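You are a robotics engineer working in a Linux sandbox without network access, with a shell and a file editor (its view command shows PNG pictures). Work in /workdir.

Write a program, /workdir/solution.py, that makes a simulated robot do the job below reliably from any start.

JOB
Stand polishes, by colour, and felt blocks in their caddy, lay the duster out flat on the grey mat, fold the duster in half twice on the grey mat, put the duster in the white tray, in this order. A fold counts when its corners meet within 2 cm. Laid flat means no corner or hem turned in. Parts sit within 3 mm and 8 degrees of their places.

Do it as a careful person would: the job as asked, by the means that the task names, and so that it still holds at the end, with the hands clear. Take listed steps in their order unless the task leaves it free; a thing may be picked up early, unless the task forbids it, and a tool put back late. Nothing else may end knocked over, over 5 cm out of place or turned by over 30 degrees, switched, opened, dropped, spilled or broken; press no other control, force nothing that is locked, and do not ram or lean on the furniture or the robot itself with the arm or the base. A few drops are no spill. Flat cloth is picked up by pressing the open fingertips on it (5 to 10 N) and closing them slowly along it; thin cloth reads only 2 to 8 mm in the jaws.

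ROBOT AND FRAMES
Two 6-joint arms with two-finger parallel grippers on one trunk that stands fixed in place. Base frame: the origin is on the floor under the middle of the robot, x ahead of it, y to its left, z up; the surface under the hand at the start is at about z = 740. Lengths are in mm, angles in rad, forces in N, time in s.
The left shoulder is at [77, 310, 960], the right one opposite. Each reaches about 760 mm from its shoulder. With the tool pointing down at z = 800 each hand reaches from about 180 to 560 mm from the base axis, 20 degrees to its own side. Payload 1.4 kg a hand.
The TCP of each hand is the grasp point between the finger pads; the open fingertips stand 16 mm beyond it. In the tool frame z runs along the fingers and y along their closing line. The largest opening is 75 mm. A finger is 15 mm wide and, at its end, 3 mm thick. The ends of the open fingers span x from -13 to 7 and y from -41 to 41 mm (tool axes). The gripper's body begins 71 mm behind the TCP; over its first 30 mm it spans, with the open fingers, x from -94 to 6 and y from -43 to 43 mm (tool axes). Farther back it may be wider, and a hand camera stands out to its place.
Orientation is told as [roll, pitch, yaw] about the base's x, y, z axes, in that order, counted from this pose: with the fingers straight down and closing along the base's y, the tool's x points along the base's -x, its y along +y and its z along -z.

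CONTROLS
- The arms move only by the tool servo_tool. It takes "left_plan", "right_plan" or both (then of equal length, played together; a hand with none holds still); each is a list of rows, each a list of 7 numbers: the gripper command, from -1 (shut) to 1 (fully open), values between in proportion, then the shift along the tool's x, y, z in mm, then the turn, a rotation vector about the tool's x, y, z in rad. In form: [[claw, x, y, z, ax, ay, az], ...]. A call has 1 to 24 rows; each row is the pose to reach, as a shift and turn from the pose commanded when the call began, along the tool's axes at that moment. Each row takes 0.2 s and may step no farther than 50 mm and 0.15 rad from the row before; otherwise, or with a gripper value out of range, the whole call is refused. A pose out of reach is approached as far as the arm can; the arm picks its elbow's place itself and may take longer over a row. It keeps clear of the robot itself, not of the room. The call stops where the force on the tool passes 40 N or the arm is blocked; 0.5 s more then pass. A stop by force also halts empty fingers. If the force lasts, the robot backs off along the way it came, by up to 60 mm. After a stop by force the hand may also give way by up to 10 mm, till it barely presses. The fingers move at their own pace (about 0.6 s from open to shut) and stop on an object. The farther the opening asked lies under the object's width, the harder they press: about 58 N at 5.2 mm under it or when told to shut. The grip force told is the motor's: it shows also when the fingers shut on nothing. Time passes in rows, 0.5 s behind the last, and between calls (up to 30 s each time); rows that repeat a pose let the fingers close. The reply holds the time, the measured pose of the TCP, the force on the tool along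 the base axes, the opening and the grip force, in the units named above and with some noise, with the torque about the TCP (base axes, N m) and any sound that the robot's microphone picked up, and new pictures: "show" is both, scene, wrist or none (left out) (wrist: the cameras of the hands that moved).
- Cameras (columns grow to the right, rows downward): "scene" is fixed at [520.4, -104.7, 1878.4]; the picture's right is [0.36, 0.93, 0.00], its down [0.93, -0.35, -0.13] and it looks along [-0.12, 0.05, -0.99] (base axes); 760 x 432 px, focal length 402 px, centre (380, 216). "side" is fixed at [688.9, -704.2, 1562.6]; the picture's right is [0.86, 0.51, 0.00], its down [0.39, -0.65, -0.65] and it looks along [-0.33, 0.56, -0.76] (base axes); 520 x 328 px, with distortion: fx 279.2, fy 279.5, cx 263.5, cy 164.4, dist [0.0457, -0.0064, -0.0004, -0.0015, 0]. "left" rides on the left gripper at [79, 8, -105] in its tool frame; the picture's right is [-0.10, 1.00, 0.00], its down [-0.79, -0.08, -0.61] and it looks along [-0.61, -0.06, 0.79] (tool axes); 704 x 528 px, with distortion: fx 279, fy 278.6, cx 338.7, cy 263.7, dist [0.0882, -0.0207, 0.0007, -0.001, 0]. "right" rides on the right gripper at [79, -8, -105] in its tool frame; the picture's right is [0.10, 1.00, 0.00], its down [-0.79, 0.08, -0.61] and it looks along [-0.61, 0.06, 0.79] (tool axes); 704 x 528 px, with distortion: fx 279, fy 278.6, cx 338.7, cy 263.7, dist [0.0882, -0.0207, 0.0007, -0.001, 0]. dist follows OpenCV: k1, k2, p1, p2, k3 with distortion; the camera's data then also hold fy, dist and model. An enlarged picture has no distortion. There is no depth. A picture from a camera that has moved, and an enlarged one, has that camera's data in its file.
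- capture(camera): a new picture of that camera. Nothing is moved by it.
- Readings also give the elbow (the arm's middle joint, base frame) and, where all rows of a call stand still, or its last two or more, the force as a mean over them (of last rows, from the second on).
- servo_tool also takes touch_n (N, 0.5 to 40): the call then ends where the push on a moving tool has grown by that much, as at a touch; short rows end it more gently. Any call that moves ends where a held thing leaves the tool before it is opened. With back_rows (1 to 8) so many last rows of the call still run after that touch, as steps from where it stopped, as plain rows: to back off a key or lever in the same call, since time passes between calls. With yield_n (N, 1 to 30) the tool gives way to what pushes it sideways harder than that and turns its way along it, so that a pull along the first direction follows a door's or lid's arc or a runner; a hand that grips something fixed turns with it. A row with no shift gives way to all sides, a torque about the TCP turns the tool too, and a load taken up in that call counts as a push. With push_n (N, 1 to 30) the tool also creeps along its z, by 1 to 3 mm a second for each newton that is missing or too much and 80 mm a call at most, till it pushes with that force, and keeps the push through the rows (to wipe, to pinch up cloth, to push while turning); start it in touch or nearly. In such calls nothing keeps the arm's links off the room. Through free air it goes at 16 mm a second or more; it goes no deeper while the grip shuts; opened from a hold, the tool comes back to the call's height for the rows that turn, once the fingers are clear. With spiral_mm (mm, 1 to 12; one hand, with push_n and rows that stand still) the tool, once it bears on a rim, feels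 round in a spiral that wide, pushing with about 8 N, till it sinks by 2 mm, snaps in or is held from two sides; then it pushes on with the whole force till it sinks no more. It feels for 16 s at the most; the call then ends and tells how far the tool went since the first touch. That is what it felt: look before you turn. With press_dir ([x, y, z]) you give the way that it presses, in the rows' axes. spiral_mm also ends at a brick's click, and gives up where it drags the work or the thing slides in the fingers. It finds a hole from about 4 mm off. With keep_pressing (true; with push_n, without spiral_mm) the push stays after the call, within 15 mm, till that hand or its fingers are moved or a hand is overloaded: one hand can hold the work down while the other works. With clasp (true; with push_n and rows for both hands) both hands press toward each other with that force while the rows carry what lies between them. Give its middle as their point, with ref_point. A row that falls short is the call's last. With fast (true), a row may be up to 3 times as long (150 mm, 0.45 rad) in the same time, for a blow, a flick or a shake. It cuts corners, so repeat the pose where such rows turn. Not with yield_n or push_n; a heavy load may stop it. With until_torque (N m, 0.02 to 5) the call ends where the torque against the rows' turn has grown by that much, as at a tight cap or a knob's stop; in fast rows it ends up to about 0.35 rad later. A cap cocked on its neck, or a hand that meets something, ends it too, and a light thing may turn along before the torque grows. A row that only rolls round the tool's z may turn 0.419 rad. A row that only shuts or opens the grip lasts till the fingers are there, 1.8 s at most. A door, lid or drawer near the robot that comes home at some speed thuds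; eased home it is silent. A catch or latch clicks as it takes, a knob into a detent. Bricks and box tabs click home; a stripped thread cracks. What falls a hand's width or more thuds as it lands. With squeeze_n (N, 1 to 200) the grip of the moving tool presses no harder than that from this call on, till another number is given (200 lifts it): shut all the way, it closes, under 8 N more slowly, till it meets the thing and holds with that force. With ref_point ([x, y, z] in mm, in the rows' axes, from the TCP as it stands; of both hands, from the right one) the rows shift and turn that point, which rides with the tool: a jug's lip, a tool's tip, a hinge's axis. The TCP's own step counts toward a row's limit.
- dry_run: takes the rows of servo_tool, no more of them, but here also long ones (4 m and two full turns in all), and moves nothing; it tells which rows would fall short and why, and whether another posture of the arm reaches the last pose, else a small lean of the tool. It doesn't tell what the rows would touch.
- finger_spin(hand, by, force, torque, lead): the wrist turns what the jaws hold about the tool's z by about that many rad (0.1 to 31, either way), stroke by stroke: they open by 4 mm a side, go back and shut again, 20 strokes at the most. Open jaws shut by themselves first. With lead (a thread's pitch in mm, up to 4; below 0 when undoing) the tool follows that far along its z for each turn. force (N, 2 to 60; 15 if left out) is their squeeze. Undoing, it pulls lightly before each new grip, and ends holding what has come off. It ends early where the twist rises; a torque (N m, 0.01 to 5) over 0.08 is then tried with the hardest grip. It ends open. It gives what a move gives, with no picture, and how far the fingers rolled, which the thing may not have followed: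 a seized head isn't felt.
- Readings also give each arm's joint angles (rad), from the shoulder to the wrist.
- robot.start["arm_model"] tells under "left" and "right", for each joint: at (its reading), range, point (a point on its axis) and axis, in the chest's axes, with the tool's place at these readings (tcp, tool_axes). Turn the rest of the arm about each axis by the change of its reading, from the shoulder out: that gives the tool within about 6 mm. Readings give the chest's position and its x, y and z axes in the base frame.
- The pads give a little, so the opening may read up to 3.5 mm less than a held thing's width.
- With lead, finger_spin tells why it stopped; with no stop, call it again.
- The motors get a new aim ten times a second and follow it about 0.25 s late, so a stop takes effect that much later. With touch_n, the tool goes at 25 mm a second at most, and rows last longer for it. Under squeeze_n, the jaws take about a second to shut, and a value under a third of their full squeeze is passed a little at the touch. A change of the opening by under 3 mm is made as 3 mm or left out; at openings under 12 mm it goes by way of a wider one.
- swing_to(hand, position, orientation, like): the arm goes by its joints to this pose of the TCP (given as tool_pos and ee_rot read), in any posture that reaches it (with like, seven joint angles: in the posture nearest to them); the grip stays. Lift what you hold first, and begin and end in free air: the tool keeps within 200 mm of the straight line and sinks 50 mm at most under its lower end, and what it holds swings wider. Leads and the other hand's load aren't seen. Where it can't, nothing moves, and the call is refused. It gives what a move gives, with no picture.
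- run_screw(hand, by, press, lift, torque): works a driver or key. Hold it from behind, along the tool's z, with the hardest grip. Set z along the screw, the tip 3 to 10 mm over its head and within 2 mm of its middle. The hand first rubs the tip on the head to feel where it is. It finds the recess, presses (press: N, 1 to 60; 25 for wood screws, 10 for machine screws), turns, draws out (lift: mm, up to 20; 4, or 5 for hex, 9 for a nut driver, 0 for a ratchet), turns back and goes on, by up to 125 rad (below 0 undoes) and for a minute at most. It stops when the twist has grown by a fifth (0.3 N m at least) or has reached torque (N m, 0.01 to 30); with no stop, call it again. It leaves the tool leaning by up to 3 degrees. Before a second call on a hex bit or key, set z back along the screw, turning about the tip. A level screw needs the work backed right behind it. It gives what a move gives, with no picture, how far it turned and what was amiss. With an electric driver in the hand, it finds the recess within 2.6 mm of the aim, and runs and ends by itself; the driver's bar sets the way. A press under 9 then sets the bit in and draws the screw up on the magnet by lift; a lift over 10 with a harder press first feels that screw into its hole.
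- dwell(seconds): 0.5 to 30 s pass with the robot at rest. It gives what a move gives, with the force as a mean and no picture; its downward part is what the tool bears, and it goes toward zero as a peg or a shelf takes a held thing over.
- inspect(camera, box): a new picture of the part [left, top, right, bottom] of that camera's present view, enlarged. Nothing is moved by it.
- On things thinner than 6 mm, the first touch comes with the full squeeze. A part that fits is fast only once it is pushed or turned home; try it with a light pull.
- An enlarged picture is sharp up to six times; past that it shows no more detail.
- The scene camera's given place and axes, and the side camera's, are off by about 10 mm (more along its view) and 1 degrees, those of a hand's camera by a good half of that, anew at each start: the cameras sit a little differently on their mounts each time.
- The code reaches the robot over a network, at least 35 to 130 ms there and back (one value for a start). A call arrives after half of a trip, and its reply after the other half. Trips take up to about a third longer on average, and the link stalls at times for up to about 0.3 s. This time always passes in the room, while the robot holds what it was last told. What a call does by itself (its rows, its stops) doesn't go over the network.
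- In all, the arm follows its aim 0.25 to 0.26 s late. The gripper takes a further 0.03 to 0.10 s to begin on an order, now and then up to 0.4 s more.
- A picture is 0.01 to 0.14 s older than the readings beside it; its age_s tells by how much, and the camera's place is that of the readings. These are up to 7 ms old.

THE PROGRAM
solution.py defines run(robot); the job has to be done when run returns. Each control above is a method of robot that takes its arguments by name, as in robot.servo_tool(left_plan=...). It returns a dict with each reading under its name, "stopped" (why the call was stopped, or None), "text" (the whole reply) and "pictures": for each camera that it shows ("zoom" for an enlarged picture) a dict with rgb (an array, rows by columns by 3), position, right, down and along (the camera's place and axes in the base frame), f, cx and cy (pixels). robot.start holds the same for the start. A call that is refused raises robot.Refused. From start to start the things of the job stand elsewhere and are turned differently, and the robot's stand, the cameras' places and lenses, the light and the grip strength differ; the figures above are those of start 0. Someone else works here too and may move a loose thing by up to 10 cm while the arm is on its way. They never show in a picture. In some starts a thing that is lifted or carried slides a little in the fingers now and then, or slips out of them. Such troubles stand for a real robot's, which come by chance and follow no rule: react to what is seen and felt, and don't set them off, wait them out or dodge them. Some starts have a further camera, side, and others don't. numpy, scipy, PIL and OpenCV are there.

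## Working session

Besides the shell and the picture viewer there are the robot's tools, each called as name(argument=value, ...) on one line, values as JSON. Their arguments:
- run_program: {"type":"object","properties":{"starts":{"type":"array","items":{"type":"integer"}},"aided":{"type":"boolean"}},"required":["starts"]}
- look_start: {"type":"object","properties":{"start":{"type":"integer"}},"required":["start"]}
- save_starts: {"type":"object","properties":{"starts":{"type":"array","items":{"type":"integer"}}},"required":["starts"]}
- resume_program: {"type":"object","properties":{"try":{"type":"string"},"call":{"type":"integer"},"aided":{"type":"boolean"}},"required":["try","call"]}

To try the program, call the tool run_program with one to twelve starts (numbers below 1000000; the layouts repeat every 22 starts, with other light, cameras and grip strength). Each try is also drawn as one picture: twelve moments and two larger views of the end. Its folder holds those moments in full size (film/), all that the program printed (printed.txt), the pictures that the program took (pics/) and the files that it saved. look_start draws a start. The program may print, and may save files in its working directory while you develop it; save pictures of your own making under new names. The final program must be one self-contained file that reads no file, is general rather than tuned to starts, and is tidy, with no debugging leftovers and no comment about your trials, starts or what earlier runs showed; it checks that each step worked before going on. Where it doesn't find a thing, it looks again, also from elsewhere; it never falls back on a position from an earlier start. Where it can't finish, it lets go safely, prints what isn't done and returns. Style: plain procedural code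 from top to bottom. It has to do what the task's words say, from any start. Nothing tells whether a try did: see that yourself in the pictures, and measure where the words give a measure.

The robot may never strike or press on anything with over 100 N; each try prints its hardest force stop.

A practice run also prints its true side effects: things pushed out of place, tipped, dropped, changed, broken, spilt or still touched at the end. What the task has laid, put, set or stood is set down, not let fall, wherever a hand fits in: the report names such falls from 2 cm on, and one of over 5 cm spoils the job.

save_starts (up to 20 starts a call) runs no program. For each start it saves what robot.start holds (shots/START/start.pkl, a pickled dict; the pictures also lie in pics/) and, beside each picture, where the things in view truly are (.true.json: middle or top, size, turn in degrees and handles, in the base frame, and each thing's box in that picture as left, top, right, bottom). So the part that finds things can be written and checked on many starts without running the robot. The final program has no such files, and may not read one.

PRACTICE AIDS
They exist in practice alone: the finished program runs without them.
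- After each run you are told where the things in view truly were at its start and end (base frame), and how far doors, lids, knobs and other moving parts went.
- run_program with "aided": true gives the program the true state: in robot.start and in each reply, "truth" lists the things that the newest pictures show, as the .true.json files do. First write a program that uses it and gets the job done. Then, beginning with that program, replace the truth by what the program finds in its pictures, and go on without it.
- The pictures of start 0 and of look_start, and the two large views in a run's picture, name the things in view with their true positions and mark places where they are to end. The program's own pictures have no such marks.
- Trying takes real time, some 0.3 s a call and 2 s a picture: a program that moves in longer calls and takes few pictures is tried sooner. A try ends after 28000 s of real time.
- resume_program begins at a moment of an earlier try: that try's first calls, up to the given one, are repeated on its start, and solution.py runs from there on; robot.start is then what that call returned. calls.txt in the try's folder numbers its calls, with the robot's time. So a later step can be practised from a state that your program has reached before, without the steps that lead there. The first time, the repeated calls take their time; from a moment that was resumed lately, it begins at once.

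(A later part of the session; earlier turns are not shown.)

```bash
cd /workdir/dev; cat src/33_clearance.py src/35_touch.py src/40_camera.py
```

```text
# ---------------------------------------------------------------- clearance

def block(place, yaw, half, top, radius=0.0, bottom=BENCH_Z):
    """An upright obstacle: a rectangle, grown by a radius."""
    return np.array([place[0], place[1], yaw, half[0], half[1], radius, bottom, top], float)


def hand_spheres(hand, opening):
    """The hand as balls (x, y, z, radius) in its tool frame."""
    finger = [(x, r - 0.5, z, r) for z, r, xs in ((13, 3, (-6, 0, 5)), (3, 4.5, (-13, -5, 3)), (-8, 6, (-21, -10, 1)),
                                                 (-22, 9, (-34, -18, -2)), (-42, 13, (-58, -32, -5)),
                                                 (-58, 15, (-83, -45, -6))) for x in xs]
    balls = [(x, side * (opening / 2 + y), z, r) for x, y, z, r in finger for side in (1, -1)]
    balls += [(x, y, -80, 17) for x in (-80, -45, -10) for y in (-30, 0, 30)]
    balls += [(-45, 0, -115, 34), (-45, 0, -175, 42), (5, 0, -122, 14), (40, 0, -122, 14),
              (86, 8 * SIDE[hand], -118, 24)]
    return np.array(balls, float)


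def room(balls, tool, obstacles):
    """The least gap between balls that ride on a tool and some obstacles."""
    centres = apply(tool, balls[:, :3])
    x, y, yaw, half_x, half_y, radius, bottom, top = np.array(obstacles).T[:, :, None]
    local = (centres[:, 0] - x + 1j * (centres[:, 1] - y)) * np.exp(-1j * yaw)
    aside = box_distance(np.abs(local.real) - half_x, np.abs(local.imag) - half_y) - radius
    above = np.maximum(bottom - centres[:, 2], centres[:, 2] - top)
    return (box_distance(aside, above) - balls[:, 3]).min()


def box_distance(a, b):
    """Signed distance from a box, given how far a point lies beyond two of its faces."""
    return np.hypot(np.maximum(a, 0), np.maximum(b, 0)) + np.minimum(np.maximum(a, b), 0)


def bench_block():
    return block((0, 0), 0, (2000, 2000), BENCH_Z, bottom=0)


def fixtures():
    """The robot's own trunk and shoulders, and the walls beyond the bench's left and far edges."""
    middle = STATE["mat"][:2, 3]
    return [block((0, 0), 0, (175, 420), 895), block((0, 0), 0, (125, 370), 1050),
            block(middle + [0, 750], 0, (900, 100), 2000), block(middle + [460, 0], 0, (100, 900), 2000)]


def workable(hand, tools, opening):
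    """Whether a hand reaches all these poses and stays clear of what stands about."""
    obstacles = fixtures() + STATE.get("standing", [])
    return all(room(hand_spheres(hand, opening), tool, obstacles) > 10 and in_reach(hand, tool) for tool in tools)


def arm_spheres(hand, tool, opening):
    """A hand and its forearm as balls (x, y, z, radius) in the room."""
    balls, points = hand_spheres(hand, opening), chain(hand, joints_for(hand, tool)[0])[1]
    forearm = [[*points[3] + (points[2] - points[3]) * share, 48] for share in np.linspace(0, 1, 8)]
    return np.vstack([np.c_[apply(tool, balls[:, :3]), balls[:, 3]], forearm])


def gap_between_arms(tools, opening):
    a, b = (arm_spheres(hand, tools[hand], opening) for hand in HANDS)
    return (np.linalg.norm(a[:, None, :3] - b[None, :, :3], axis=2) - a[:, None, 3] - b[None, :, 3]).min()


def bearing_to(hand, place):
    return heading(np.asarray(place)[:2] - ARMS[hand]["points"][0, :2])


JOINT_STIFFNESS = np.array([75.0, 75.0, 80.0, 10.0, 10.0, 10.0])


def tip_point(tilt):
    """The lowest point of the fingertips, in the tool frame."""
    return np.array([7 * np.clip(tilt / 0.1, -1, 1), 0, TIP_REACH])


def tip_pose(place, yaw, tilt):
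    """The tool pose that puts the lowest point of the fingertips at a place."""
    tool = tool_pose([0, 0, 0], yaw, tilt)
    return shifted(tool, place - apply(tool, tip_point(tilt)))


def pressing(hand, goal, force):
    """The pose to command so that the soft arm, resting at goal, presses down with a force."""
    q = joints_for(hand, goal)[0]
    tool, points, axes = chain(hand, q)
    torques = np.cross(axes, apply(tool, [0, 0, TIP_REACH]) - points) @ (-UP * force / 1000)
    return chain(hand, q + torques / JOINT_STIFFNESS)[0]


# ---------------------------------------------------------------- pictures

def camera_pose(picture):
    axes = np.array([picture["right"], picture["down"], picture["along"]]).T
    return pose(squared_up(axes), picture["position"])


def project(view, points, camera=None):
    """Pixels of points in a view."""
    camera = view["pose"] if camera is None else camera
    local = (np.asarray(points, float) - camera[:3, 3]) @ camera[:3, :3]
    depth = np.maximum(local[..., 2], 1e-3)
    x, y = local[..., 0] / depth, local[..., 1] / depth
    if view.get("dist") is not None:
        k1, k2, p1, p2, k3 = view["dist"]
        r = np.minimum(x * x + y * y, 3.0)
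        gain = 1 + r * (k1 + r * (k2 + r * k3))
        x, y = (x * gain + 2 * p1 * x * y + p2 * (r + 2 * x * x),
                y * gain + p1 * (r + 2 * y * y) + 2 * p2 * x * y)
    pixels = np.stack([view["cx"] + view["f"] * x, view["cy"] + view.get("fy", view["f"]) * y], -1)
    return np.clip(pixels, -1e4, 1e4)


def inside(view, pixels, margin=3):
    rows, columns = view["rgb"].shape[:2]
    return ((pixels >= margin) & (pixels < [columns - 1 - margin, rows - 1 - margin])).all(-1)


def sample(image, pixels):
    return map_coordinates(image, [pixels[..., 1], pixels[..., 0]], order=1, mode="nearest")


def log_colours(view, blur=0.7):
    return np.log(gaussian_filter(view["rgb"].astype(np.float32), (blur, blur, 0)) + 4)


def greenness(logs):
    return logs[..., 1] - 0.3 * logs[..., 0] - 0.7 * logs[..., 2]


def plan_grid(low, high, z, step):
    """Points of a level rectangle; rows run along x, columns along y."""
    x, y = np.meshgrid(np.arange(low[0], high[0], step), np.arange(low[1], high[1], step), indexing="ij")
    return np.stack([x, y, np.full_like(x, z, dtype=float)], -1)


def from_above(view, image, points):
    """A view's image redrawn on a grid of points, and where the view holds them."""
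    pixels = project(view, points).astype(np.float32)
    plan = cv2.remap(image, pixels[..., 0], pixels[..., 1], cv2.INTER_LINEAR, borderMode=cv2.BORDER_REPLICATE)
    return plan, inside(view, pixels, 1)


def scene_view(low=None, high=None, top=MAT_Z):
    """A picture from the scene camera, enlarged to a rectangle of the bench if one is given."""
    if low is None:
        picture = STATE["robot"].capture(camera="scene")["pictures"]["scene"]
    else:
        whole = STATE["scene"]
        pixels = project(whole, list(itertools.product((low[0], high[0]), (low[1], high[1]), (BENCH_Z, top))))
        size = np.array(whole["rgb"].shape[1::-1])
        first = np.clip(np.floor(pixels.min(0)), 0, size - 24)
        last = np.clip(np.ceil(pixels.max(0)), first + 24, size)
        picture = STATE["robot"].inspect(camera="scene", box=[int(v) for v in (*first, *last)])["pictures"]["zoom"]
    return dict(picture, pose=STATE["scene"]["pose"])


def hand_view(hand):
    """A picture from a hand's camera, with the camera's calibrated pose."""
    picture = STATE["robot"].capture(camera=hand)["pictures"][hand]
    q = read_joints(hand)
    return dict(picture, pose=true_pose(hand, q) @ ARMS[hand]["mount"], joints=q, hand=hand)


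def clear_of_gripper(view, pixels):
    """Which pixels of a view lie in the picture and off the hand's own outline."""
    free = inside(view, pixels, 5)
    if "hand" in view:
        half = width(view["hand"]) / 2
        mask = np.zeros(view["rgb"].shape[:2], np.uint8)
        fingers = [[(x, s * (half + y), z) for x, y, z in FINGER_HULL] for s in (1, -1)]
        for hull in [*fingers, PALM_HULL]:
            outline = project(view, hull, ARMS[view["hand"]]["mount"])
            cv2.fillConvexPoly(mask, cv2.convexHull(np.round(outline).astype(np.int32)), 1)
        mask[int(project(view, PALM_HULL, ARMS[view["hand"]]["mount"])[:, 1].max()):] = 1
        free[free] = mask[pixels[free][:, 1].astype(int), pixels[free][:, 0].astype(int)] == 0
    return free


def find_edges(view, image, points, along, toward, reach, ridge=False):
    """Seek, across each piece of a projected line, the strongest rise (or ridge).

    A rise counts in the direction toward. Returns the points that could be
    sought, the pixels found, the normals in the picture and the strengths.
    """
    pixels = project(view, points)
    keep = clear_of_gripper(view, pixels)
    points, pixels = points[keep], pixels[keep]
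    tangent = project(view, points + along[keep]) - pixels
    tangent /= np.linalg.norm(tangent, axis=1, keepdims=True) + 1e-9
    normal = np.c_[-tangent[:, 1], tangent[:, 0]]
    normal *= np.sign((normal * (project(view, points + toward[keep]) - pixels)).sum(1))[:, None]
    offsets = np.arange(-reach - 2.5, reach + 2.6, 0.5)
    line = pixels[:, None] + offsets[None, :, None] * normal[:, None]
    profile = np.mean([sample(image, line + k * tangent[:, None]) for k in (-2.5, -1.2, 0, 1.2, 2.5)], axis=0)
    if ridge:
        before, after = profile[:, :-10], profile[:, 10:]
        response = profile[:, 5:-5] - 0.5 * np.maximum(before, after) - 0.25 * (before + after)
    else:
        response = profile[:, 8:-2] - profile[:, 2:-8]
    best = response[:, 1:-1].argmax(1) + 1
    a, b, c = (response[np.arange(len(best)), best + k] for k in (-1, 0, 1))
    offset = offsets[5:-5][best] + 0.25 * np.clip((a - c) / np.minimum(a - 2 * b + c, -1e-9), -1, 1)
    return points, pixels + offset[:, None] * normal, normal, b


def robust_fit(residuals, start, prior, scale):
    """Gauss-Newton fit of a step vector; prior is its expected size about zero."""
    step = np.array(start, float)
    for _ in range(4):
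        miss = residuals(step)
        nudges = np.diag(prior * 1e-3)
        jacobian = np.stack([(residuals(step + n) - miss) / n.sum() for n in nudges], 1)
        weights = 1 / (scale * (1 + (miss / scale) ** 2)) ** 2
        hessian = jacobian.T @ (jacobian * weights[:, None]) + np.diag(prior ** -2.0)
        step -= np.linalg.solve(hessian, jacobian.T @ (weights * miss) + step / prior ** 2)
    return step, residuals(step), hessian


def fit_camera(view, seek, stages, prior):
    """Refit a view's pose to lines of known place; gives the misses and the fit's firmness."""
    start, step = view["pose"], np.zeros(6)
    for reach, scale in stages:
        points, found, normals = seek(reach)
        step, miss, hessian = robust_fit(
            lambda s: ((project(view, points, nudged(start, s)) - found) * normals).sum(1), step, prior, scale)
        view["pose"] = nudged(start, step)
    return miss, hessian


def strong(findings):
    """Join results of find_edges, each with its least strength."""
    kept = [[part[found[3] > least] for part in found[:3]] for found, least in findings]
    return [np.concatenate(parts) for parts in zip(*kept)]
```

```bash
cd /workdir/dev; cat src/70_duster_vision.py src/75_duster_handling.py
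```

```text
# ---------------------------------------------------------------- seeing the duster

CLOTH_Z = 743.0


def yellowness(logs):
    """High on the duster; low on bench, mat, tray and robot."""
    return np.minimum(logs[..., 1] - logs[..., 2], 4 * (logs[..., 0] - logs[..., 1]) + 1.2)


def cloth_outline(view, low, high, step=1.0, z=CLOTH_Z):
    """The outline of the largest yellow patch in a rectangle, or None."""
    points = plan_grid(low, high, z, step)
    plan, seen = from_above(view, yellowness(log_colours(view)), points)
    clear = plan[seen & (plan > 0.7)]
    if len(clear) * step ** 2 < 4000:
        return None
    mask = (seen & (plan > max(0.55, 0.5 * np.median(clear)))).astype(np.uint8)
    mask = cv2.morphologyEx(mask, cv2.MORPH_OPEN, np.ones((3, 3), np.uint8))
    contour = max(cv2.findContours(mask, cv2.RETR_EXTERNAL, cv2.CHAIN_APPROX_NONE)[0], key=cv2.contourArea)[:, 0]
    outline = points[contour[:, 1], contour[:, 0], :2]
    return outline if area_of(outline) > 0 else outline[::-1]


def area_of(outline):
    x, y = np.asarray(outline).T
    return (x @ np.roll(y, -1) - y @ np.roll(x, -1)) / 2


def corner_indices(outline):
    """Where along an outline the corners of the largest quadrilateral inside it lie."""
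    hull = np.sort(cv2.convexHull(outline.astype(np.float32), returnPoints=False).ravel())
    points = outline[hull]
    best = (0, None)
    for i, j in itertools.combinations(range(len(hull)), 2):
        chord, offsets = points[j] - points[i], points - points[i]
        heights = chord[0] * offsets[:, 1] - chord[1] * offsets[:, 0]
        if np.ptp(heights) > best[0]:
            best = (np.ptp(heights), [i, j, heights.argmin(), heights.argmax()])
    return np.sort(hull[best[1]])


def describe_cloth(outline):
    """Corners and sides of an outline, counter-clockwise from the near right corner."""
    marks = corner_indices(outline)
    marks = np.roll(marks, -outline[marks].sum(1).argmin())
    sides = [np.roll(outline, -a, axis=0)[:(b - a) % len(outline) + 1] for a, b in zip(marks, np.roll(marks, -1))]
    return {"outline": outline, "corners": outline[marks], "sides": sides, "area": area_of(outline),
            "middle": outline[marks].mean(0)}


def see_duster():
    """Find the duster on the bench with the scene camera and describe it from close up."""
    middle = STATE["mat"][:2, 3]
    outline = cloth_outline(scene_view(), middle + [-270, -760], middle + [380, 400], 3.0)
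    if outline is None:
        return None
    low, high = outline.min(0) - 20, outline.max(0) + 20
    view = scene_view(low, high)
    outline = cloth_outline(view, low, high)
    return None if outline is None else dict(describe_cloth(outline), view=view)


def edge_at(side, distance):
    """The point of a side at a distance from its start (its end, if below zero), and the inward normal there."""
    along = (side - side[0]) @ unit(side[-1] - side[0])
    distance %= along[-1]
    point = side[np.argsort(np.abs(along - distance))[:9]].mean(0)
    return point, unit(side[-1] - side[0])[::-1] * [-1, 1]


# ---------------------------------------------------------------- handling cloth

TILTS = np.arange(0.4, 0.73, 0.04)
PINCH_FORCE = 7.0
STROKE_FORCE = 5.0


def leaned(tool, about, toward, angle):
    """The tool swung about a place, so that its fingers point more toward a level direction."""
    pivot = pose(place=about)
    return nudged(pivot, np.r_[0, 0, 0, np.cross(-UP, at(toward, 0)) * angle]) @ inverse(pivot) @ tool


def press_down(tools, force):
    """Set fingertips down on cloth from just above, and press."""
    move({hand: [shifted(tool, UP * 12)] for hand, tool in tools.items()}, 20)
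    settle({hand: reading_for(hand, shifted(tool, UP * 12)) for hand, tool in tools.items()}, 1.5, 2)
    follow({hand: [reading_for(hand, tool), pressing(hand, tool, force)] for hand, tool in tools.items()}, 8)


def hover(tools, opening):
    """Bring hands over their places, the fingers set."""
    set_jaws({hand: opening for hand in tools})
    travel({hand: raised(hand, tool, 900) for hand, tool in tools.items()})
    travel({hand: raised(hand, tool, 830) for hand, tool in tools.items()})


def pinch(tools, opening, force=PINCH_FORCE, lift=15):
    """Pinch a ridge up between the fingers and lift it a little."""
    hover(tools, opening)
    press_down(tools, force)
    set_jaws({hand: 0 for hand in tools}, int(opening / 4.5))
    move({hand: [shifted(tool, UP * lift)] for hand, tool in tools.items()}, 10)


def let_go(*hands):
    """Open the fingers where they are and draw them up out of the cloth."""
    tools = {hand: where(hand) for hand in hands}
    set_jaws({hand: 30 for hand in hands}, 4)
    move({hand: [shifted(tool, UP * 35), raised(hand, tool, tool[2, 3] + 90)] for hand, tool in tools.items()}, 15)


def stroke_path(hand, start, end):
    """Tool poses that draw the shut fingertips from one place to another."""
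    ahead = bearing_to(hand, (start + end) / 2)
    for swing in (0, 0.3, -0.3, 0.6, -0.6, 0.9, 1.2):
        for tilt in TILTS:
            path = [tip_pose(at(start + (end - start) * share, CLOTH_Z), ahead - SIDE[hand] * swing, tilt)
                    for share in (0, 0.5, 1)]
            if workable(hand, path, 0):
                return path
    return None


def stroke(paths):
    """Slide cloth along under the pressed fingertips."""
    hover({hand: path[0] for hand, path in paths.items()}, 0)
    press_down({hand: path[0] for hand, path in paths.items()}, STROKE_FORCE)
    follow({hand: [pressing(hand, tool, STROKE_FORCE) for tool in path[1:]] for hand, path in paths.items()}, 10)
    move({hand: [path[-1], shifted(path[-1], UP * 30)] for hand, path in paths.items()}, 8)


# ---------------------------------------------------------------- laying the duster out

DUSTER_SIZE = 300.0
SQUARE = np.array([[-1, -1], [1, -1], [1, 1], [-1, 1]]) * DUSTER_SIZE / 2


def on_mat(points, margin):
    return np.abs(apply(inverse(STATE["mat"]), np.c_[points, np.zeros(len(points))])[:, :2]).max() < MAT_HALF - margin


def side_dent(side):
    """How far a side of the outline strays from the straight line between its corners."""
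    along = unit(side[-1] - side[0])
    return np.abs((side - side[0]) @ [-along[1], along[0]]).max()


def bluntness(cloth):
    """How far each corner falls short of the point where its two edges would meet."""
    shortfalls = []
    for k in range(4):
        lines = []
        for side in (cloth["sides"][k], cloth["sides"][k - 1][::-1]):
            reach = np.linalg.norm(side - side[0], axis=1)
            piece = side[(reach > 35) & (reach < 90)]
            if len(piece) < 5:
                return [DUSTER_SIZE] * 4
            lines.append((piece.mean(0), np.linalg.svd(piece - piece.mean(0), full_matrices=False)[2][0]))
        (a, along_a), (b, along_b) = lines
        meeting = a + along_a * np.linalg.lstsq(np.c_[along_a, -along_b], b - a, rcond=None)[0][0]
        shortfalls.append(np.linalg.norm(cloth["outline"] - meeting, axis=1).min())
    return shortfalls


def lies_flat(cloth):
    corners = cloth["corners"]
    lengths = np.linalg.norm(corners - np.roll(corners, 1, axis=0), axis=1)
    diagonals = np.linalg.norm(corners[:2] - corners[2:], axis=1)
    return (lengths.min() > DUSTER_SIZE - 9 and diagonals.min() > DUSTER_SIZE * 2 ** 0.5 - 13
            and cloth["area"] > 0.955 * DUSTER_SIZE ** 2 and max(map(side_dent, cloth["sides"])) < 14
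            and max(bluntness(cloth)) < 9)


def turn_of(corners):
    """The turn of the square that best fits four corners."""
    offsets = (corners - corners.mean(0)) @ [1, 1j]
    return np.angle(offsets @ (SQUARE @ [1, -1j]))


def drag_onto_mat(cloth):
    """Pinch the middle of the edge that faces the mat and draw the duster across."""
    middle = STATE["mat"][:2, 3]
    way = 1 if middle[1] > cloth["middle"][1] else -1
    side = cloth["sides"][1 + way]
    edge, inward = edge_at(side, np.linalg.norm(side[-1] - side[0]) / 2)
    start = edge + 22 * inward
    end = np.array([np.clip(start[0], middle[0] - 60, middle[0]), middle[1] + way * (DUSTER_SIZE / 2 - 22)])
    for share, swing, hand, tilt in itertools.product((1, 0.75, 0.5, 0.3), (0, 0.25, 0.5), HANDS, TILTS):
        yaws = [-SIDE[hand] * (np.pi / 2 - swing) + wrapped(turn, np.pi) for turn in (heading(inward) + np.pi / 2, 0)]
        path = [tip_pose(at(start + (end - start) * share * part, CLOTH_Z), yaws[0] + (yaws[1] - yaws[0]) * part, tilt)
                for part in np.linspace(0, 1, 5)]
        if workable(hand, path, 30):
            break
    else:
        raise Unfinished("the duster lies out of reach")
    pinch({hand: path[0]}, 32)
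    if width(hand) > 1.2:
        move({hand: [shifted(tool, UP * rise) for tool, rise in zip(path, (17, 17, 17, 15, 6))]}, 20)
    let_go(hand)
    park(hand)


def pull_corners(cloth):
    """Stroke a left and a right corner out to where they belong when the duster lies flat on the mat."""
    corners, middle = cloth["corners"], STATE["mat"][:2, 3] + [np.clip(440 - STATE["mat"][0, 3], -20, 10), 0]
    turn = np.clip(turn_of(corners), -0.05, 0.05)
    goals = middle + np.clip(corners.mean(0) - middle, -8, 8) + 1.01 * SQUARE @ rot(UP * turn)[:2, :2].T
    outward = ((goals - corners) * SQUARE).sum(1)
    paths = {}
    for hand, choices in (("right", (0, 1)), ("left", (3, 2))):
        for k in sorted(choices, key=lambda k: -outward[k]):
            inset = 24 * unit(unit(corners[k - 1] - corners[k]) + unit(corners[k - 3] - corners[k]))
            path = stroke_path(hand, corners[k] + inset, goals[k] - 24 * unit(SQUARE[k]))
            if path and hand not in paths:
                paths[hand] = path
    if paths:
        stroke(paths)
        park(*paths)
```

```bash
cd /workdir/dev; cat src/77_shaking_out.py src/80_folding.py
```

```text
# ---------------------------------------------------------------- shaking the duster out

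AHEAD = np.array([1.0, 0.0])
CORNER_OPENING = 40.0
HANG_HEIGHT = 325.0


def sharp_corners(outline):
    """The places where an outline turns sharply outward, each with its inner angle."""
    back, ahead = ((np.roll(outline, shift, axis=0) - outline) @ [1, 1j] for shift in (30, -30))
    angles = np.angle(back / ahead) % (2 * np.pi) + 1e-9 * np.arange(len(outline))
    marks = np.flatnonzero((angles == minimum_filter1d(angles, 61, mode="wrap")) & (angles < 2.45))
    return [(outline[k], angles[k]) for k in marks]


def spot_near(outline, corner, yaw, margin):
    """The place nearest to a corner where both open fingertips stand on the cloth; or None."""
    soles = [along * direction(yaw) + aside * CORNER_OPENING / 2 * direction(yaw + np.pi / 2)
             for along in (0, 10) for aside in (-1, 1)]
    polygon, offsets = outline[::3].astype(np.float32), plan_grid((-90, -90), (90, 90), 0, 2.5)[..., :2].reshape(-1, 2)
    for offset in offsets[np.argsort(np.linalg.norm(offsets, axis=1))]:
        if all(cv2.pointPolygonTest(polygon, (corner + offset + sole).tolist(), True) > margin for sole in soles):
            return corner + offset
    return None


def upright_grip(hand, spot, yaw, opening, least=0.34):
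    """The most upright workable pose for a pinch at a spot, with its tilt; or None."""
    for tilt in np.arange(least, 0.77, 0.04):
        tool = tip_pose(at(spot, CLOTH_Z), yaw, tilt)
        if workable(hand, [tool, shifted(tool, UP * 30)], opening):
            return {"spot": spot, "yaw": yaw, "tilt": tilt, "tool": tool}
    return None


def corner_grips(outline, way, margin):
    """Grips for both hands at two corners, if possible on the far (way 1) or near side; else for one hand."""
    corners = sharp_corners(outline)
    worth = [way * place[0] - 70 * abs(angle - 1.4) for place, angle in corners]
    pairs = [(a, b) for a, b in itertools.permutations(range(len(corners)), 2)
             if corners[a][0][1] > corners[b][0][1] + 60]
    for pair in sorted(pairs, key=lambda pair: -worth[pair[0]] - worth[pair[1]]):
        places = dict(zip(HANDS, (corners[k][0] for k in pair)))
        facing = heading(places["left"] - places["right"]) - np.pi / 2
        for swing, least in ((0, 0.34), (0.8, 0.46), (np.pi / 2, 0.54)):
            grips = {}
            for hand, place in places.items():
                yaw = facing - SIDE[hand] * swing
                spot = spot_near(outline, place, yaw, margin)
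                grips[hand] = spot is not None and upright_grip(hand, spot, yaw, CORNER_OPENING, least)
            if all(grips.values()) and gap_between_arms({h: g["tool"] for h, g in grips.items()}, CORNER_OPENING) > 14:
                return {hand: dict(grip, swing=swing) for hand, grip in grips.items()}
    for k, hand, swing in itertools.product(np.argsort(worth)[::-1], HANDS, (0, 0.8)):
        yaw = bearing_to(hand, corners[k][0]) - SIDE[hand] * swing
        spot = spot_near(outline, corners[k][0], yaw, margin)
        grip = spot is not None and upright_grip(hand, spot, yaw, CORNER_OPENING)
        if grip:
            return {hand: dict(grip, swing=0)}
    raise Unfinished("the duster lies out of reach")


def carrying(hand, grip, spot, lean=0.0):
    """A workable pose with the fingertips at a spot or as near to it as may be, leaned as little as need be."""
    home = at(ARMS[hand]["points"][0, :2] + [340, -SIDE[hand] * 120], np.clip(spot[2], 0, 950))
    leans = sorted(np.arange(-0.5, 0.85, 0.1), key=lambda angle: abs(angle - lean))
    for back, angle in itertools.product(range(0, 200, 12), leans):
        place = spot + unit(home - spot) * back
        tool = leaned(tip_pose(place, grip["yaw"], grip["tilt"]), place, AHEAD, angle)
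        if workable(hand, [tool], 10):
            return tool
    raise Unfinished("the duster can't be carried there")


def tips(hand):
    return apply(where(hand), [0, 0, TIP_REACH])


def stretch(grips, middle, span):
    """Draw the hands apart until the cloth between them holds them back; gives their distance."""
    for asked in np.arange(span + 10, 440, 20):
        move({hand: [carrying(hand, grip, middle + [0, SIDE[hand] * asked / 2, 0])] for hand, grip in grips.items()}, 15)
        span = np.linalg.norm(tips("left") - tips("right"))
        told = [apply(ARMS[hand]["command"], [0, 0, TIP_REACH]) - apply(read_pose(hand), [0, 0, TIP_REACH]) for hand in HANDS]
        if told[0][1] - told[1][1] > 20 or not all(map(has_cloth, HANDS)):
            break
    return span


def has_cloth(hand):
    return width(hand) > 1.0


def shake_out(cloth, way, margin):
    """Lift the duster by two corners till it hangs, and lay it down with those corners far (way 1) or near."""
    grips = corner_grips(cloth["outline"], way, margin)
    pinch({hand: grip["tool"] for hand, grip in grips.items()}, CORNER_OPENING, 8, 40)
    log("SO", way, [(h[0], int(np.degrees(g["yaw"])), width(h)) for h, g in grips.items()])
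    for hand in [hand for hand in grips if not has_cloth(hand)]:
        move({hand: [shifted(where(hand), [0, SIDE[hand] * 50, 40])]})
        park(hand)
        del grips[hand]
    if not grips:
        return False
    rest = resting_place()
    spots = np.array([grip["spot"] for grip in grips.values()])
    span = np.linalg.norm(spots[0] - spots[-1])
    move({hand: [carrying(hand, grip, at(grip["spot"], 860))] for hand, grip in grips.items()}, 20)
    for hand, grip in grips.items():
        grip.update(yaw=-SIDE[hand] * grip["swing"], tilt=min(grip["tilt"], 0.4 + grip["swing"] / 8))

    def carry(*marks, speed=22):
        move({hand: [carrying(hand, grip, at(rest + [way * x, SIDE[hand] * span / 2], MAT_Z + z)) for x, z in marks]
              for hand, grip in grips.items()}, speed)

    carry((0, 220))
    if len(grips) == 2:
        span = stretch(grips, at(rest, MAT_Z + 220), span) - 6
    rest[1] = np.clip(0, rest[1] - (240 - span) / 2, rest[1]) if span < 240 else rest[1]
    log("span", round(span), [width(h) for h in grips])
    carry((-90, HANG_HEIGHT - 10), (-180, HANG_HEIGHT))
    carry((-150, 290), (-90, 235), (-10, 160), (70, 80), (120, 30), (142, 8), speed=18)
    down = {hand: carrying(hand, grip, at(rest + [way * 143, SIDE[hand] * span / 2], CLOTH_Z)) for hand, grip in grips.items()}
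    follow({hand: [pressing(hand, tool, 4)] for hand, tool in down.items()}, 6)
    shares = np.r_[np.linspace(0, 1, 9)[1:], 1]
    play({hand: [shifted(ARMS[hand]["command"], [0, SIDE[hand] * share * 20 * (grip["swing"] == 0), 0]) for share in shares]
          for hand, grip in grips.items()}, {hand: (CORNER_OPENING + 4) * shares for hand in grips})
    move({hand: [shifted(where(hand), UP * 35), shifted(where(hand), [0, SIDE[hand] * 20, 80])] for hand in grips}, 12)
    park(*grips)
    return True


def resting_place():
    """Where on the mat the flat duster's middle is best within reach."""
    return np.array([np.clip(STATE["mat"][0, 3], 445, 460), STATE["mat"][1, 3]])


def peel(cloth, opening_way):
    """Open a duster that lies doubled: take the upper leaf at the middle of its free edge and turn it over."""
    sides = sorted(cloth["sides"], key=lambda side: -np.linalg.norm(side[-1] - side[0]))[:2]
    edges = [edge_at(side, np.linalg.norm(side[-1] - side[0]) / 2) for side in sides]
    edge, inward = max(edges, key=lambda found: found[1] @ opening_way)
    yaws = [heading(inward), heading(-inward)]
    for yaw, hand in sorted(itertools.product(yaws, HANDS), key=lambda o: abs(wrapped(o[0] - bearing_to(o[1], edge)))):
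        grip = upright_grip(hand, edge + inward * (32 if yaw == yaws[0] else 42), yaw, 34, 0.6)
        if grip:
            break
    else:
        return
    pinch({hand: grip["tool"]}, 34, 6)
    log("peel", hand, int(np.degrees(yaw)), width(hand))
    if has_cloth(hand):
        marks = ((30, 70), (110, 115), (190, 90), (240, 35), (250, 15))
        move({hand: [carrying(hand, grip, at(grip["spot"] + inward * far, MAT_Z + high)) for far, high in marks]}, 18)
    let_go(hand)
    park(hand)


def lies_doubled(cloth):
    narrow, long = sorted(cv2.minAreaRect(cloth["outline"].astype(np.float32))[1])
    return narrow < 200 and long > 240 and cloth["area"] > 0.38 * DUSTER_SIZE ** 2


def flaw_of(cloth, way):
    """How far the far (way 1) or near edge is from being straight, whole and square-cornered."""
    k = 1 if way > 0 else 3
    side, blunt = cloth["sides"][k], bluntness(cloth)
    return abs(np.linalg.norm(side[-1] - side[0]) - DUSTER_SIZE) + side_dent(side) + blunt[k] + blunt[k - 3]


def lay_out(way=0, opening_way=(1, 0.5)):
    """Bring the duster from whatever state it is in to lie flat and square on the mat."""
    last, tried = None, []
    for attempt in range(14):
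        cloth = see_duster()
        if cloth is None:
            raise Unfinished("the duster is not to be seen")
        share, aside = cloth["area"] / DUSTER_SIZE ** 2, abs(cloth["middle"][1] - STATE["mat"][1, 3])
        log_cloth(cloth, last)
        if lies_flat(cloth) and on_mat(cloth["outline"], 6) and abs(turn_of(cloth["corners"])) < 0.1:
            return cloth
        if aside > 110 and tried.count("drag") < 3:
            last = "drag"
            drag_onto_mat(cloth)
        elif share > 0.8 and max(bluntness(cloth)) < 14 and tried[-2:] != ["pull", "pull"]:
            last = "pull"
            pull_corners(cloth)
        elif lies_doubled(cloth) and "peel" not in tried[-2:]:
            last = "peel"
            peel(cloth, np.array(opening_way) * (-1) ** tried.count("peel"))
        else:
            way = way if way and share < 0.8 else min((1, -1), key=lambda way: flaw_of(cloth, way))
            last = "shake"
            way = -way if shake_out(cloth, way, 12 if tried[-1:] == ["missed"] else 6) else way
        tried.append(last)
    raise Unfinished("the duster will not lie flat")
# ---------------------------------------------------------------- folding

# How a hanging cloth is laid down: distance still to go, and height of the fingertips.
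DESCENT = [(230, 905), (215, 885), (175, 870), (115, 840), (60, 795), (25, 765), (0, 752)]


def leaning_path(hand, spots, yaw, tilt, toward, lean):
    """Poses through some spots, each leaned as near to the wish as reach and room allow; or None."""
    path = []
    for spot in spots:
        leans = sorted(np.arange(-0.6, 0.76, 0.1), key=lambda angle: abs(angle - lean))
        tools = (leaned(tip_pose(spot, yaw, tilt), spot, toward, angle) for angle in leans)
        path.append(next((tool for tool in tools if workable(hand, [tool], 30)), None))
        if path[-1] is None:
            return None
    return path


def fold_path(hand, start, end, yaw, tilt, trailing):
    """Poses that lift a pinched ridge till the cloth hangs, then lay it down trailing; or None."""
    for stretch in (1.0, 0.9, 0.8):
        down = [at(end + trailing * stretch * left, z) for left, z in DESCENT]
        rise = leaning_path(hand, [at(start, 800), at(start, 860), (at(start, 905) + down[0]) / 2],
                            yaw, tilt, trailing, 0.1)
        descent = leaning_path(hand, down, yaw, tilt, trailing, 0.4)
        if rise and descent:
            return rise + descent
    return None


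def fold_once(cloth):
    """Pinch both ends of the middle line, let the halves hang together and lay them down."""
    corners, middle = cloth["corners"], STATE["mat"][:2, 3]
    ends = {"right": corners[:2].mean(0), "left": corners[2:].mean(0)}
    across = unit(ends["left"] - ends["right"])
    trailing = np.array([across[1], -across[0]])
    grips, paths = {}, {}
    for hand, side in (("right", cloth["sides"][0]), ("left", cloth["sides"][2])):
        inward = -SIDE[hand] * across
        start = side[np.abs((side - ends[hand]) @ trailing).argmin()] + 21 * inward
        end = start + middle - [125, 0] - cloth["middle"]
        for tilt in TILTS[1:]:
            grips[hand] = tip_pose(at(start, CLOTH_Z), heading(inward), tilt)
            if workable(hand, [grips[hand]], 36):
                break
        paths[hand] = fold_path(hand, start, end, heading(inward), tilt, trailing)
    pinch(grips, 36)
    move(paths, 15)
    let_go(*HANDS)
    park(*HANDS)


def fold_again(cloth, inset=75, opening=60, least_tilt=1):
    corners, middle = cloth["corners"], STATE["mat"][:2, 3]
    hem, crease = corners[1:3].mean(0), corners[[0, 3]].mean(0)
    ahead = unit(corners[2] + corners[3] - corners[0] - corners[1])[::-1] * [1, -1]
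    trailing = np.array([-ahead[1], ahead[0]])
    start = cloth["middle"] + ahead * ((hem - cloth["middle"]) @ ahead - inset)
    end = start - trailing * 150
    for tilt, hand in itertools.product(TILTS[least_tilt:], sorted(HANDS, key=lambda hand: -SIDE[hand] * (middle[1] - 45))):
        grip = tip_pose(at(start, CLOTH_Z + 1), heading(ahead), tilt)
        path = workable(hand, [grip], opening) and fold_path(hand, start, end, heading(ahead), tilt, trailing)
        if path:
            break
    pinch({hand: grip}, opening)
    return hand, path
```

```bash
cd /workdir/dev; cat e5.py; cat devutil.py; cat ../solution.py
```

```text
from e4 import *
def zs(name,h): zsnap(name,h);STATE['wc']=None
def vfold(n,depth=21,op=32,force=7,tilt=.58,to=-.28,tc=.7,oi=4,ci=18,ins1=9,lean=.4,short=8,zr=8,zs_=2,sweep=45,rf=0,look=True,drag=True,wide=44,back=0):
    m=STATE['mat'][:2,3];d=see_duster();c=d['corners'];c0=corners()[:,:2]
    ax=unit(c[1]+c[2]-c[0]-c[3]);across=np.array([-ax[1],ax[0]]);o=STATE.get('open') if n==2 else None;eye=o or 'left'
    ins={h:ins1 if n==1 else oi if h==o else ci for h in HANDS};TL={h:tilt if n==1 else to if h==o else tc for h in HANDS}
    order=np.argsort(c0@ax);held,free=order[:2],order[2:];f=depth+op/2
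    S={};G={};Y={};C={'right':c[0],'left':c[3]}
    for h,side,sg in (('right',d['sides'][0],1),('left',d['sides'][2],-1)):
        inw=-SIDE[h]*across;S[h]=edge_at(side,sg*depth)[0]+inw*ins[h];Y[h]=heading(inw)
        if h==o: t=edge_at(side,sg*(depth+25))[0]-edge_at(side,sg*(depth-12))[0];Y[h]=heading(t*sg)+np.pi/2
        G[h]=best_tilt(h,at(S[h],743 if h==o else 742+n),Y[h],TL[h],op,-.4,.76)
    mid=c.mean(0);sh=np.array([m[0]-150-mid[0],0]) if drag else np.zeros(2);U=150-f
    rel=lambda h,x,z,s=0:at(S[h]+sh+s+ax*(x-depth),742+z)
    TL2={h:max(TL[h],.3) for h in HANDS}
    log('gap',round(gap_between_arms(G,op)))
    set_jaws({h:op for h in HANDS});travel({h:raised(h,shifted(G[h],at(SIDE[h]*across*40,0)),900) for h in HANDS});travel({h:raised(h,shifted(G[h],at(SIDE[h]*across*10,0)),830) for h in HANDS})
    press_down(G,force);t0=[tipxy(h,TL[h])-S[h] for h in HANDS]
    if look: zs('press',eye)
    set_jaws({h:0 for h in HANDS},int(op/4.5));c1=tb();w=[width(h) for h in HANDS]
    move({h:[shifted(G[h],UP*15)] for h in HANDS},10)
    log('V%d W'%n,w,[width(h) for h in HANDS],'tip',I(t0),'g',I(((c1-c0)@ax)[order]))
    if look: zs('up',eye)
    if min(width(h) for h in HANDS)<1: return
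    xh=max(m[0]-200,215)-(mid[0]+sh[0])+150
    pts=((xh+20,60),(xh,115),(xh,135),(xh+5,U+6),(140,U+2)) if drag else ((60,60),(140,U+2))
    move({h:lpath(h,[rel(h,*p) for p in pts],Y[h],TL2[h],ax,[0]*5) for h in HANDS},14)
    csnap('half',200);e=corners();far=see_far=None
    if n==1:
        pair={h:(held[np.argmax(SIDE[h]*c0[held,1])],free[np.argmax(SIDE[h]*e[free,1])]) for h in HANDS};s={h:e[b,:2]-c0[a]-sh-ax*300 for h,(a,b) in pair.items()}
        gap_=(s['left']-s['right'])@across;s={h:s[h]-SIDE[h]*across*gap_/2-ax*short for h in HANDS}
    else: s={h:e[free,:2].mean(0)-c0[held].mean(0)-sh-ax*(300+short) for h in HANDS}
    log('V half',I(list(s.values())),'z',I(e[order,2]-742),[width(h) for h in HANDS])
    X=300-f+depth-depth
    arc=[(150+U*np.sin(a)*.97,max(U*np.cos(a)*.97,0)) for a in (.35,.7,1.0,1.25)]+[(X-2,zr+2*n+8),(X,zr+2*n)]
    P={h:lpath(h,[rel(h,*p,s[h]) for p in arc],Y[h],TL2[h],-ax,[.1,.2,lean,lean,lean,lean]) for h in HANDS}
    move(P,10);settle({h:reading_for(h,P[h][-1]) for h in HANDS},1.5,2);q=tb()
    log('V over lowmoved',I(q[free]-e[free,:2]),'lean',[round(float(-where(h)[:2,2]@ax),2) for h in HANDS])
    if look: zs('over',eye)
    k=int(wide/6);u=np.r_[np.linspace(0,1,k+1)[1:],1]
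    play({h:[shifted(ARMS[h]['command'],at(ax*(wide/2-back)*x,0)) for x in u] for h in HANDS},{h:wide*u for h in HANDS})
    if look: zs('open',eye)
    if sweep:
        E={h:lpath(h,[rel(h,X+wide/2-back+x,2*n+zs_,s[h]) for x in (0,sweep)],Y[h],TL2[h],-ax,[0,0],wide) for h in HANDS}
        if rf: follow({h:[pressing(h,T,rf) for T in E[h]] for h in HANDS},7)
        else: move(E,7)
        if look: zs('swept',eye)
    move({h:[shifted(where(h),UP*35),shifted(where(h),at(SIDE[h]*across*60,90))] for h in HANDS},12);park(*HANDS)
    csnap('fold%d'%n,200 if n==1 else 125);e=corners()[:,:2]
    if n==1: log('F1',errs(),I([e[a]-e[b] for a,b in pair.values()]));STATE['open']='left'
    else: log('F2 rel',I((e-e.mean(0))[order]),'max %.1f'%spread())
    save('fold%d'%n)
def mfold(op=40,opc=40,force=7,fc=7,oi=9,ci=18,to=.3,tc=.72,endx=-150,top=150,run=190,order='S',share=.3,bias=0,look=2,lean=.3,pull=0,speed=12):
    m=STATE['mat'][:2,3];d=see_duster();c=d['corners'];c0=corners()[:,:2]
    o=STATE['open'];k=[h for h in HANDS if h!=o][0];oc=c[:2] if o=='right' else c[:1:-1];cc=c[2:] if o=='right' else c[:2]
    ax=unit(oc[1]-oc[0]);across=np.array([-ax[1],ax[0]])
    G={};P={};S={};O={o:op,k:opc};TL={o:to,k:tc};F={o:force,k:fc}
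    srt=np.argsort(c0@ax);Bs=(2,3) if o=='left' else (0,1);ix=[*sorted(srt[:2],key=lambda i:i not in Bs),*sorted(srt[2:],key=lambda i:i not in Bs)]
    for h,side in (('right',d['sides'][0]),('left',d['sides'][2])):
        mid=oc.mean(0)+(h!=o)*share*(cc.mean(0)-oc.mean(0))+ax*bias
        inw=-SIDE[h]*across;st=S[h]=side[np.argsort(np.abs((side-mid)@ax))[:7]].mean(0)+inw*(oi if h==o else ci)
        G[h]=best_tilt(h,at(st,743 if h==o else 744),heading(inw),TL[h],O[h],-.6,.8);TL[h]=float(np.arcsin(G[h][:2,2]@inw))
        en=st+[m[0]+endx-d['middle'][0],0]-inw*pull
        spots=[at(st,795),at(st*.7+(en+ax*run)*.3,742+top*.72),*[at(en+ax*run*a,742+z) for a,z in ((1,top),(.92,top-12),(.72,top*.8),(.48,top*.58),(.26,top*.35),(.1,22),(0,11))]]
        P[h]=[]
        for p,l in zip(spots,[0,.1,.2,.2,.25]+[lean]*4):
            opts=sorted(itertools.product(np.arange(-.6,.76,.1),(0,-.1,.1,.2,.3)),key=lambda o:abs(o[0]-l)+2*abs(o[1]))
            P[h].append(next(T for T in (leaned(tip_pose(p,heading(inw),TL[h]+t),p,ax,a) for a,t in opts) if workable(h,[T],0)))
    log('tilt',np.round([TL[o],TL[k]],2).tolist(),'gap',round(gap_between_arms(G,op)),[round(gap_between_arms({h:P[h][i] for h in HANDS},0)) for i in (2,8)],'B-T',I([c0[ix[0]]-c0[ix[1]],c0[ix[2]]-c0[ix[3]]]))
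    set_jaws(O);travel({h:raised(h,shifted(G[h],at(SIDE[h]*across*50,0)),900) for h in HANDS});move({h:[shifted(G[h],at(SIDE[h]*across*15,60))] for h in HANDS})
    press_down(G,force)
    if fc!=force: follow({k:[pressing(k,G[k],fc)]},8)
    t0=[tipxy(h,TL[h])-S[h] for h in (o,k)]
    if look>1: zs('pressO',o)
    for hs in {'S':[HANDS],'O':[[o],[k]],'C':[[k],[o]]}[order]: set_jaws({h:0 for h in hs},int(max(O[h] for h in hs)/4.5))
    q=tb();t={h:tipxy(h,TL[h]) for h in HANDS}
    log('M W',[width(o),width(k)],'tip',I(t0),'g',I(((q-c0)@ax)[ix]),'pred',I([q[ix[j+2]]-mirror(q[ix[j]],t['left'],t['right']) for j in (0,1)]))
    move({h:[shifted(G[h],UP*15)] for h in HANDS},10)
    if look>1: zs('upO',o);zs('upC',k)
    move({h:P[h][:3] for h in HANDS},speed);tb();z=corners();log('M hang',I(z[ix]-z.mean(0)),I(z[:,2].min()-742),[width(o),width(k)])
    if look: wsnap('hang',k)
    move({h:P[h][3:] for h in HANDS},speed);q=tb();w=[width(o),width(k)]
    let_go(*HANDS);move({h:[shifted(where(h),at(SIDE[h]*across*60,20))] for h in HANDS});park(*HANDS)
    csnap('fold2');e=corners()[:,:2];log('F2 down',I((q-q.mean(0))[ix]),w,'rel',I((e-e.mean(0))[ix]),'max %.1f'%spread());save('fold2')
def nudge(h,start,vec,force,pin=None,ix=(1,2,3,0)):
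    c0=tb();ix=list(ix)
    path=stroke_path(h,start,start+np.array(vec,float));path=[shifted(T,UP*4) for T in path]
    if pin:
        g,T=pin;hover({g:T},ARMS[g]['opening']);press_down({g:T},6)
    hover({h:path[0]},0);press_down({h:path[0]},force);t0=tipxy(h)
    follow({h:[pressing(h,T,force) for T in path[1:]]},5);settle({},1);t1=tipxy(h)
    move({h:[shifted(where(h),UP*30)]},8)
    if pin: move({g:[shifted(where(g),UP*30)]},8);park(g)
    c1=tb();log('N',h,vec,force,'tip',I(t1-t0),'moved',I((c1-c0)[ix]),'max %.1f'%spread())
def nudgelab():
    tb();z=corners();ix=np.argsort(z[:,2]);log('order',I(ix),I(z[ix]-z.mean(0)))
    for off,vec,f in (((-35,-35),(0,-15),3),((-35,-35),(0,15),3),((-35,-35),(-15,0),3),((-35,-35),(15,0),3),((-35,-35),(0,-15),1.5),((-35,-35),(0,15),8),((-35,-110),(15,0),3),((-35,-110),(-15,0),3)):
        nudge('left',corners()[ix[-1],:2]+off,vec,f,ix=ix)
    park('left');csnap('after')
def fold1d(wish=.35,op=36,inset=8,force=7):
    d=see_duster();way=1 if bulge(d['sides'][1])>bulge(d['sides'][3]) else -1
    G,P=plan1(d,way,inset=inset,wish=wish)
    for h in HANDS:
        y=yaw_of(G[h]);st=apply(G[h],[7,0,16]);G[h]=best_tilt(h,st,y,wish,op,.2,.76)
    c0=corners();hover(G,op);press_down(G,force);t0=[tipxy(h)-apply(G[h],[7,0,16])[:2] for h in HANDS]
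    set_jaws({h:0 for h in HANDS},8);tb();g=(corners()-c0)[:,0];move({h:[shifted(G[h],UP*15)] for h in HANDS},10)
    log('W1',way,[width(h) for h in HANDS],'tilt',[round(float(np.arccos(-G[h][2,2])),2) for h in HANDS],'tip',I(t0),'g',I(g));move(P,15);let_go(*HANDS);park(*HANDS);csnap('fold1',200)
    e=corners()[:,:2];log('F1',I([e[0]-e[3],e[1]-e[2]]))
    STATE['open']='left' if way>0 else 'right'
def turn4(force=5,**k):
    d=see_duster();sc,sa,sb,a,b=plan_turn(d,**k);P={'left':a,'right':b}
    hover({h:P[h][0] for h in HANDS},0);press_down({h:P[h][0] for h in HANDS},force)
    follow({h:[pressing(h,T,force) for T in P[h][1:]] for h in HANDS},10)
    move({h:[P[h][-1],shifted(P[h][-1],UP*30)] for h in HANDS},8);park(*HANDS)
def guarded(f):
    def run(robot):
        try: f(robot)
        except Exception as e:
            import traceback;log('EXC',traceback.format_exc()[-300:])
    return run
import devutil
core.log=log;core.corners=corners
def wide(name):
    m=STATE['mat'][:2,3];tb();v=scene_view(m-[270,300],m+[270,300]);im=from_above(v,v['rgb'],plan_grid(m-[270,300],m+[270,300],743,2))[0][...,::-1].copy()
    for p in corners(): cv2.circle(im,tuple(np.round((p[:2]-m+[270,300])[::-1]/2).astype(int).tolist()),3,(255,0,0),-1)
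    SN[0]+=1;cv2.imwrite('s%02d_%s.png'%(SN[0],name),im)
def reset(way,n=4):
    for i in range(n):
        d=see_duster();shake_out(d,way,6);way=-way;wide('p%d'%i);d=see_duster();log('R',cloth_text(d),blunt(d),STATE['robot'].truth['duster']['lies_open'])
        if lies_flat(d): return True
def log_cloth(d,last):
    c=d['corners'];log('L',last,'A %.2f'%(d['area']/9e4),I(np.linalg.norm(c-np.roll(c,-1,0),axis=1)),I(bluntness(d)),STATE['robot'].truth['duster']['lies_open'])
    if last and last!='drag':
        m=STATE['mat'][:2,3];v=d['view'];im,ok=from_above(v,v['rgb'],plan_grid(m-[260,260],m+[260,260],743,2));im=(im*ok[...,None])[...,::-1].copy()
        for p in corners(): cv2.circle(im,tuple(np.round((p[:2]-m+260)[::-1]/2).astype(int).tolist()),4,(255,0,0),-1)
        SN[0]+=1;cv2.imwrite('s%02d_%s.png'%(SN[0],last),im)
core.log_cloth=log_cloth
def turn5(force=5,along=120,across=50):
    d=see_duster();m=STATE['mat'][:2,3];c=d['corners'];sg=1 if STATE['open']=='left' else -1
    u=unit(c[2]+c[3]-c[0]-c[1]);n=np.array([u[1],-u[0]]);total=sg*np.pi/2+np.pi/2-heading(u)
    goal=np.array([m[0]-15,np.clip(-10,m[1]-95,m[1]+95)]);P={}
    for h in HANDS:
        r=SIDE[h]*(u*along+sg*n*across)
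        P[h]=list(sliding_paths(h,[d['middle']+(goal-d['middle'])*[min(1,s*2.5),s**3]+rot(UP*total*s)[:2,:2]@r for s in np.linspace(0,1,9)]))
    opts=[(min(min(gap_between_arms({'left':a[k],'right':b[k]},0) for k in (6,8)),70)-12*(abs(sa)+abs(sb)),sa,sb,a,b) for sa,a in P['left'] for sb,b in P['right']]
    if not opts: return P
    sc,sa,sb,a,b=max(opts,key=lambda o:o[0]);P={'left':a,'right':b}
    if force is None: return round(sc),sa,sb
    hover({h:P[h][0] for h in HANDS},0);press_down({h:P[h][0] for h in HANDS},force)
    follow({h:[pressing(h,T,force) for T in P[h][1:]] for h in HANDS},10)
    move({h:[P[h][-1],shifted(P[h][-1],UP*30)] for h in HANDS},8);park(*HANDS);STATE['open']='right'
import pickle,numpy as np,core,cv2,time
np.set_printoptions(linewidth=200,suppress=True,precision=1)
LIMIT=[1e9]
class Spy:
    """Counts calls, keeps the newest truth, and logs."""
    def __init__(s,robot,n=0): s.r=robot;s.n=n;s.start=robot.start;s.Refused=robot.Refused;s.truth={};s.keep(robot.start);s.f=open('dev.txt','a');s.t=robot.start.get('time_s',0)
    def keep(s,r):
        seen=set()
        for t in r.get('truth') or []:
            k=t['name']+('2' if t['name'] in seen else '');seen.add(t['name']);s.truth[k]=t
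    def __getattr__(s,name):
        def f(**kw):
            if s.t>LIMIT[0]: LIMIT[0]=1e9;raise core.Unfinished('dev time limit')
            r=getattr(s.r,name)(**kw);s.n+=1;s.keep(r);s.t=r.get('time_s',s.t)
            if r.get('stopped') or 'out of reach' in r['text'] or 'sound' in r['text']:
                log('call',s.n,name,'stopped:',r.get('stopped'),[l for l in r['text'].split('\n') if 'reach' in l or 'sound' in l])
            return r
        return f
def log(*a):
    s=core.STATE.get('robot')
    with open('dev.txt','a') as f: print('[%s %.0f]'%(getattr(s,'n','-'),getattr(s,'t',0)),*a,file=f)
def begin(robot):
    core.STATE.clear();core.ARMS.clear()
    core.STATE.update(robot=Spy(robot),reply=robot.start)
def save(name):
    S={k:v for k,v in core.STATE.items() if k!='robot'}
    pickle.dump((S,core.ARMS,core.STATE['robot'].n,core.STATE['robot'].truth),open(name+'.pkl','wb'));log('saved',name)
def load(robot,path):
    S,A,n,truth=pickle.load(open(path,'rb'))
    core.STATE.clear();core.ARMS.clear();core.STATE.update(S);core.ARMS.update(A)
    if robot is not None:
        core.STATE['robot']=Spy(robot,n);truth.update(core.STATE['robot'].truth);core.STATE['robot'].truth=truth
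def to_w(p):
    """true base frame -> the program's mat frame"""
    m=core.STATE['robot'].truth['grey mat']
    return core.apply(core.STATE['mat'],np.array(p,float)-m['top'])
def tool_text(h):
    r=core.STATE['reply'];T=core.where(h)
    return '%s tip %s w %.1f F %s lag %s'%(h,core.apply(T,[0,0,16]),core.width(h),np.array(r[h+'_force']),core.gap(core.ARMS[h]['command'],core.read_pose(h))[:3])
SN=[0]
def snap(name,low=None,high=None,hand=None):
    m=core.STATE['mat'][:2,3]
    low=m+[-270,-560] if low is None else np.array(low);high=m+[260,240] if high is None else np.array(high)
    v=core.scene_view(low,high)
    im=core.from_above(v,v['rgb'],core.plan_grid(low,high,742,1.3))[0]
    SN[0]+=1;cv2.imwrite('s%02d_%s.png'%(SN[0],name),im[...,::-1])
    d=core.STATE['robot'].truth.get('duster')
    if d: log(name,'corners',(to_w(d['own_corners'])-[m[0],m[1],742]).round().astype(int).tolist(),d['top_z'],d['lies_open'])
def wsnap(name,hand):
    v=core.hand_view(hand);SN[0]+=1;cv2.imwrite('s%02d_%s.png'%(SN[0],name),v['rgb'][:408,44:660,::-1])
def corners(): return to_w(core.STATE['robot'].truth['duster']['own_corners'])
import sys,os; sys.path.insert(0,'/workdir/dev')
from e5 import *
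@guarded
def run(robot):
    load(robot,'/workdir/runs/066_start5/fold2.pkl');LIMIT[0]=800;STATE['verbose']=1
    reset(1)
```

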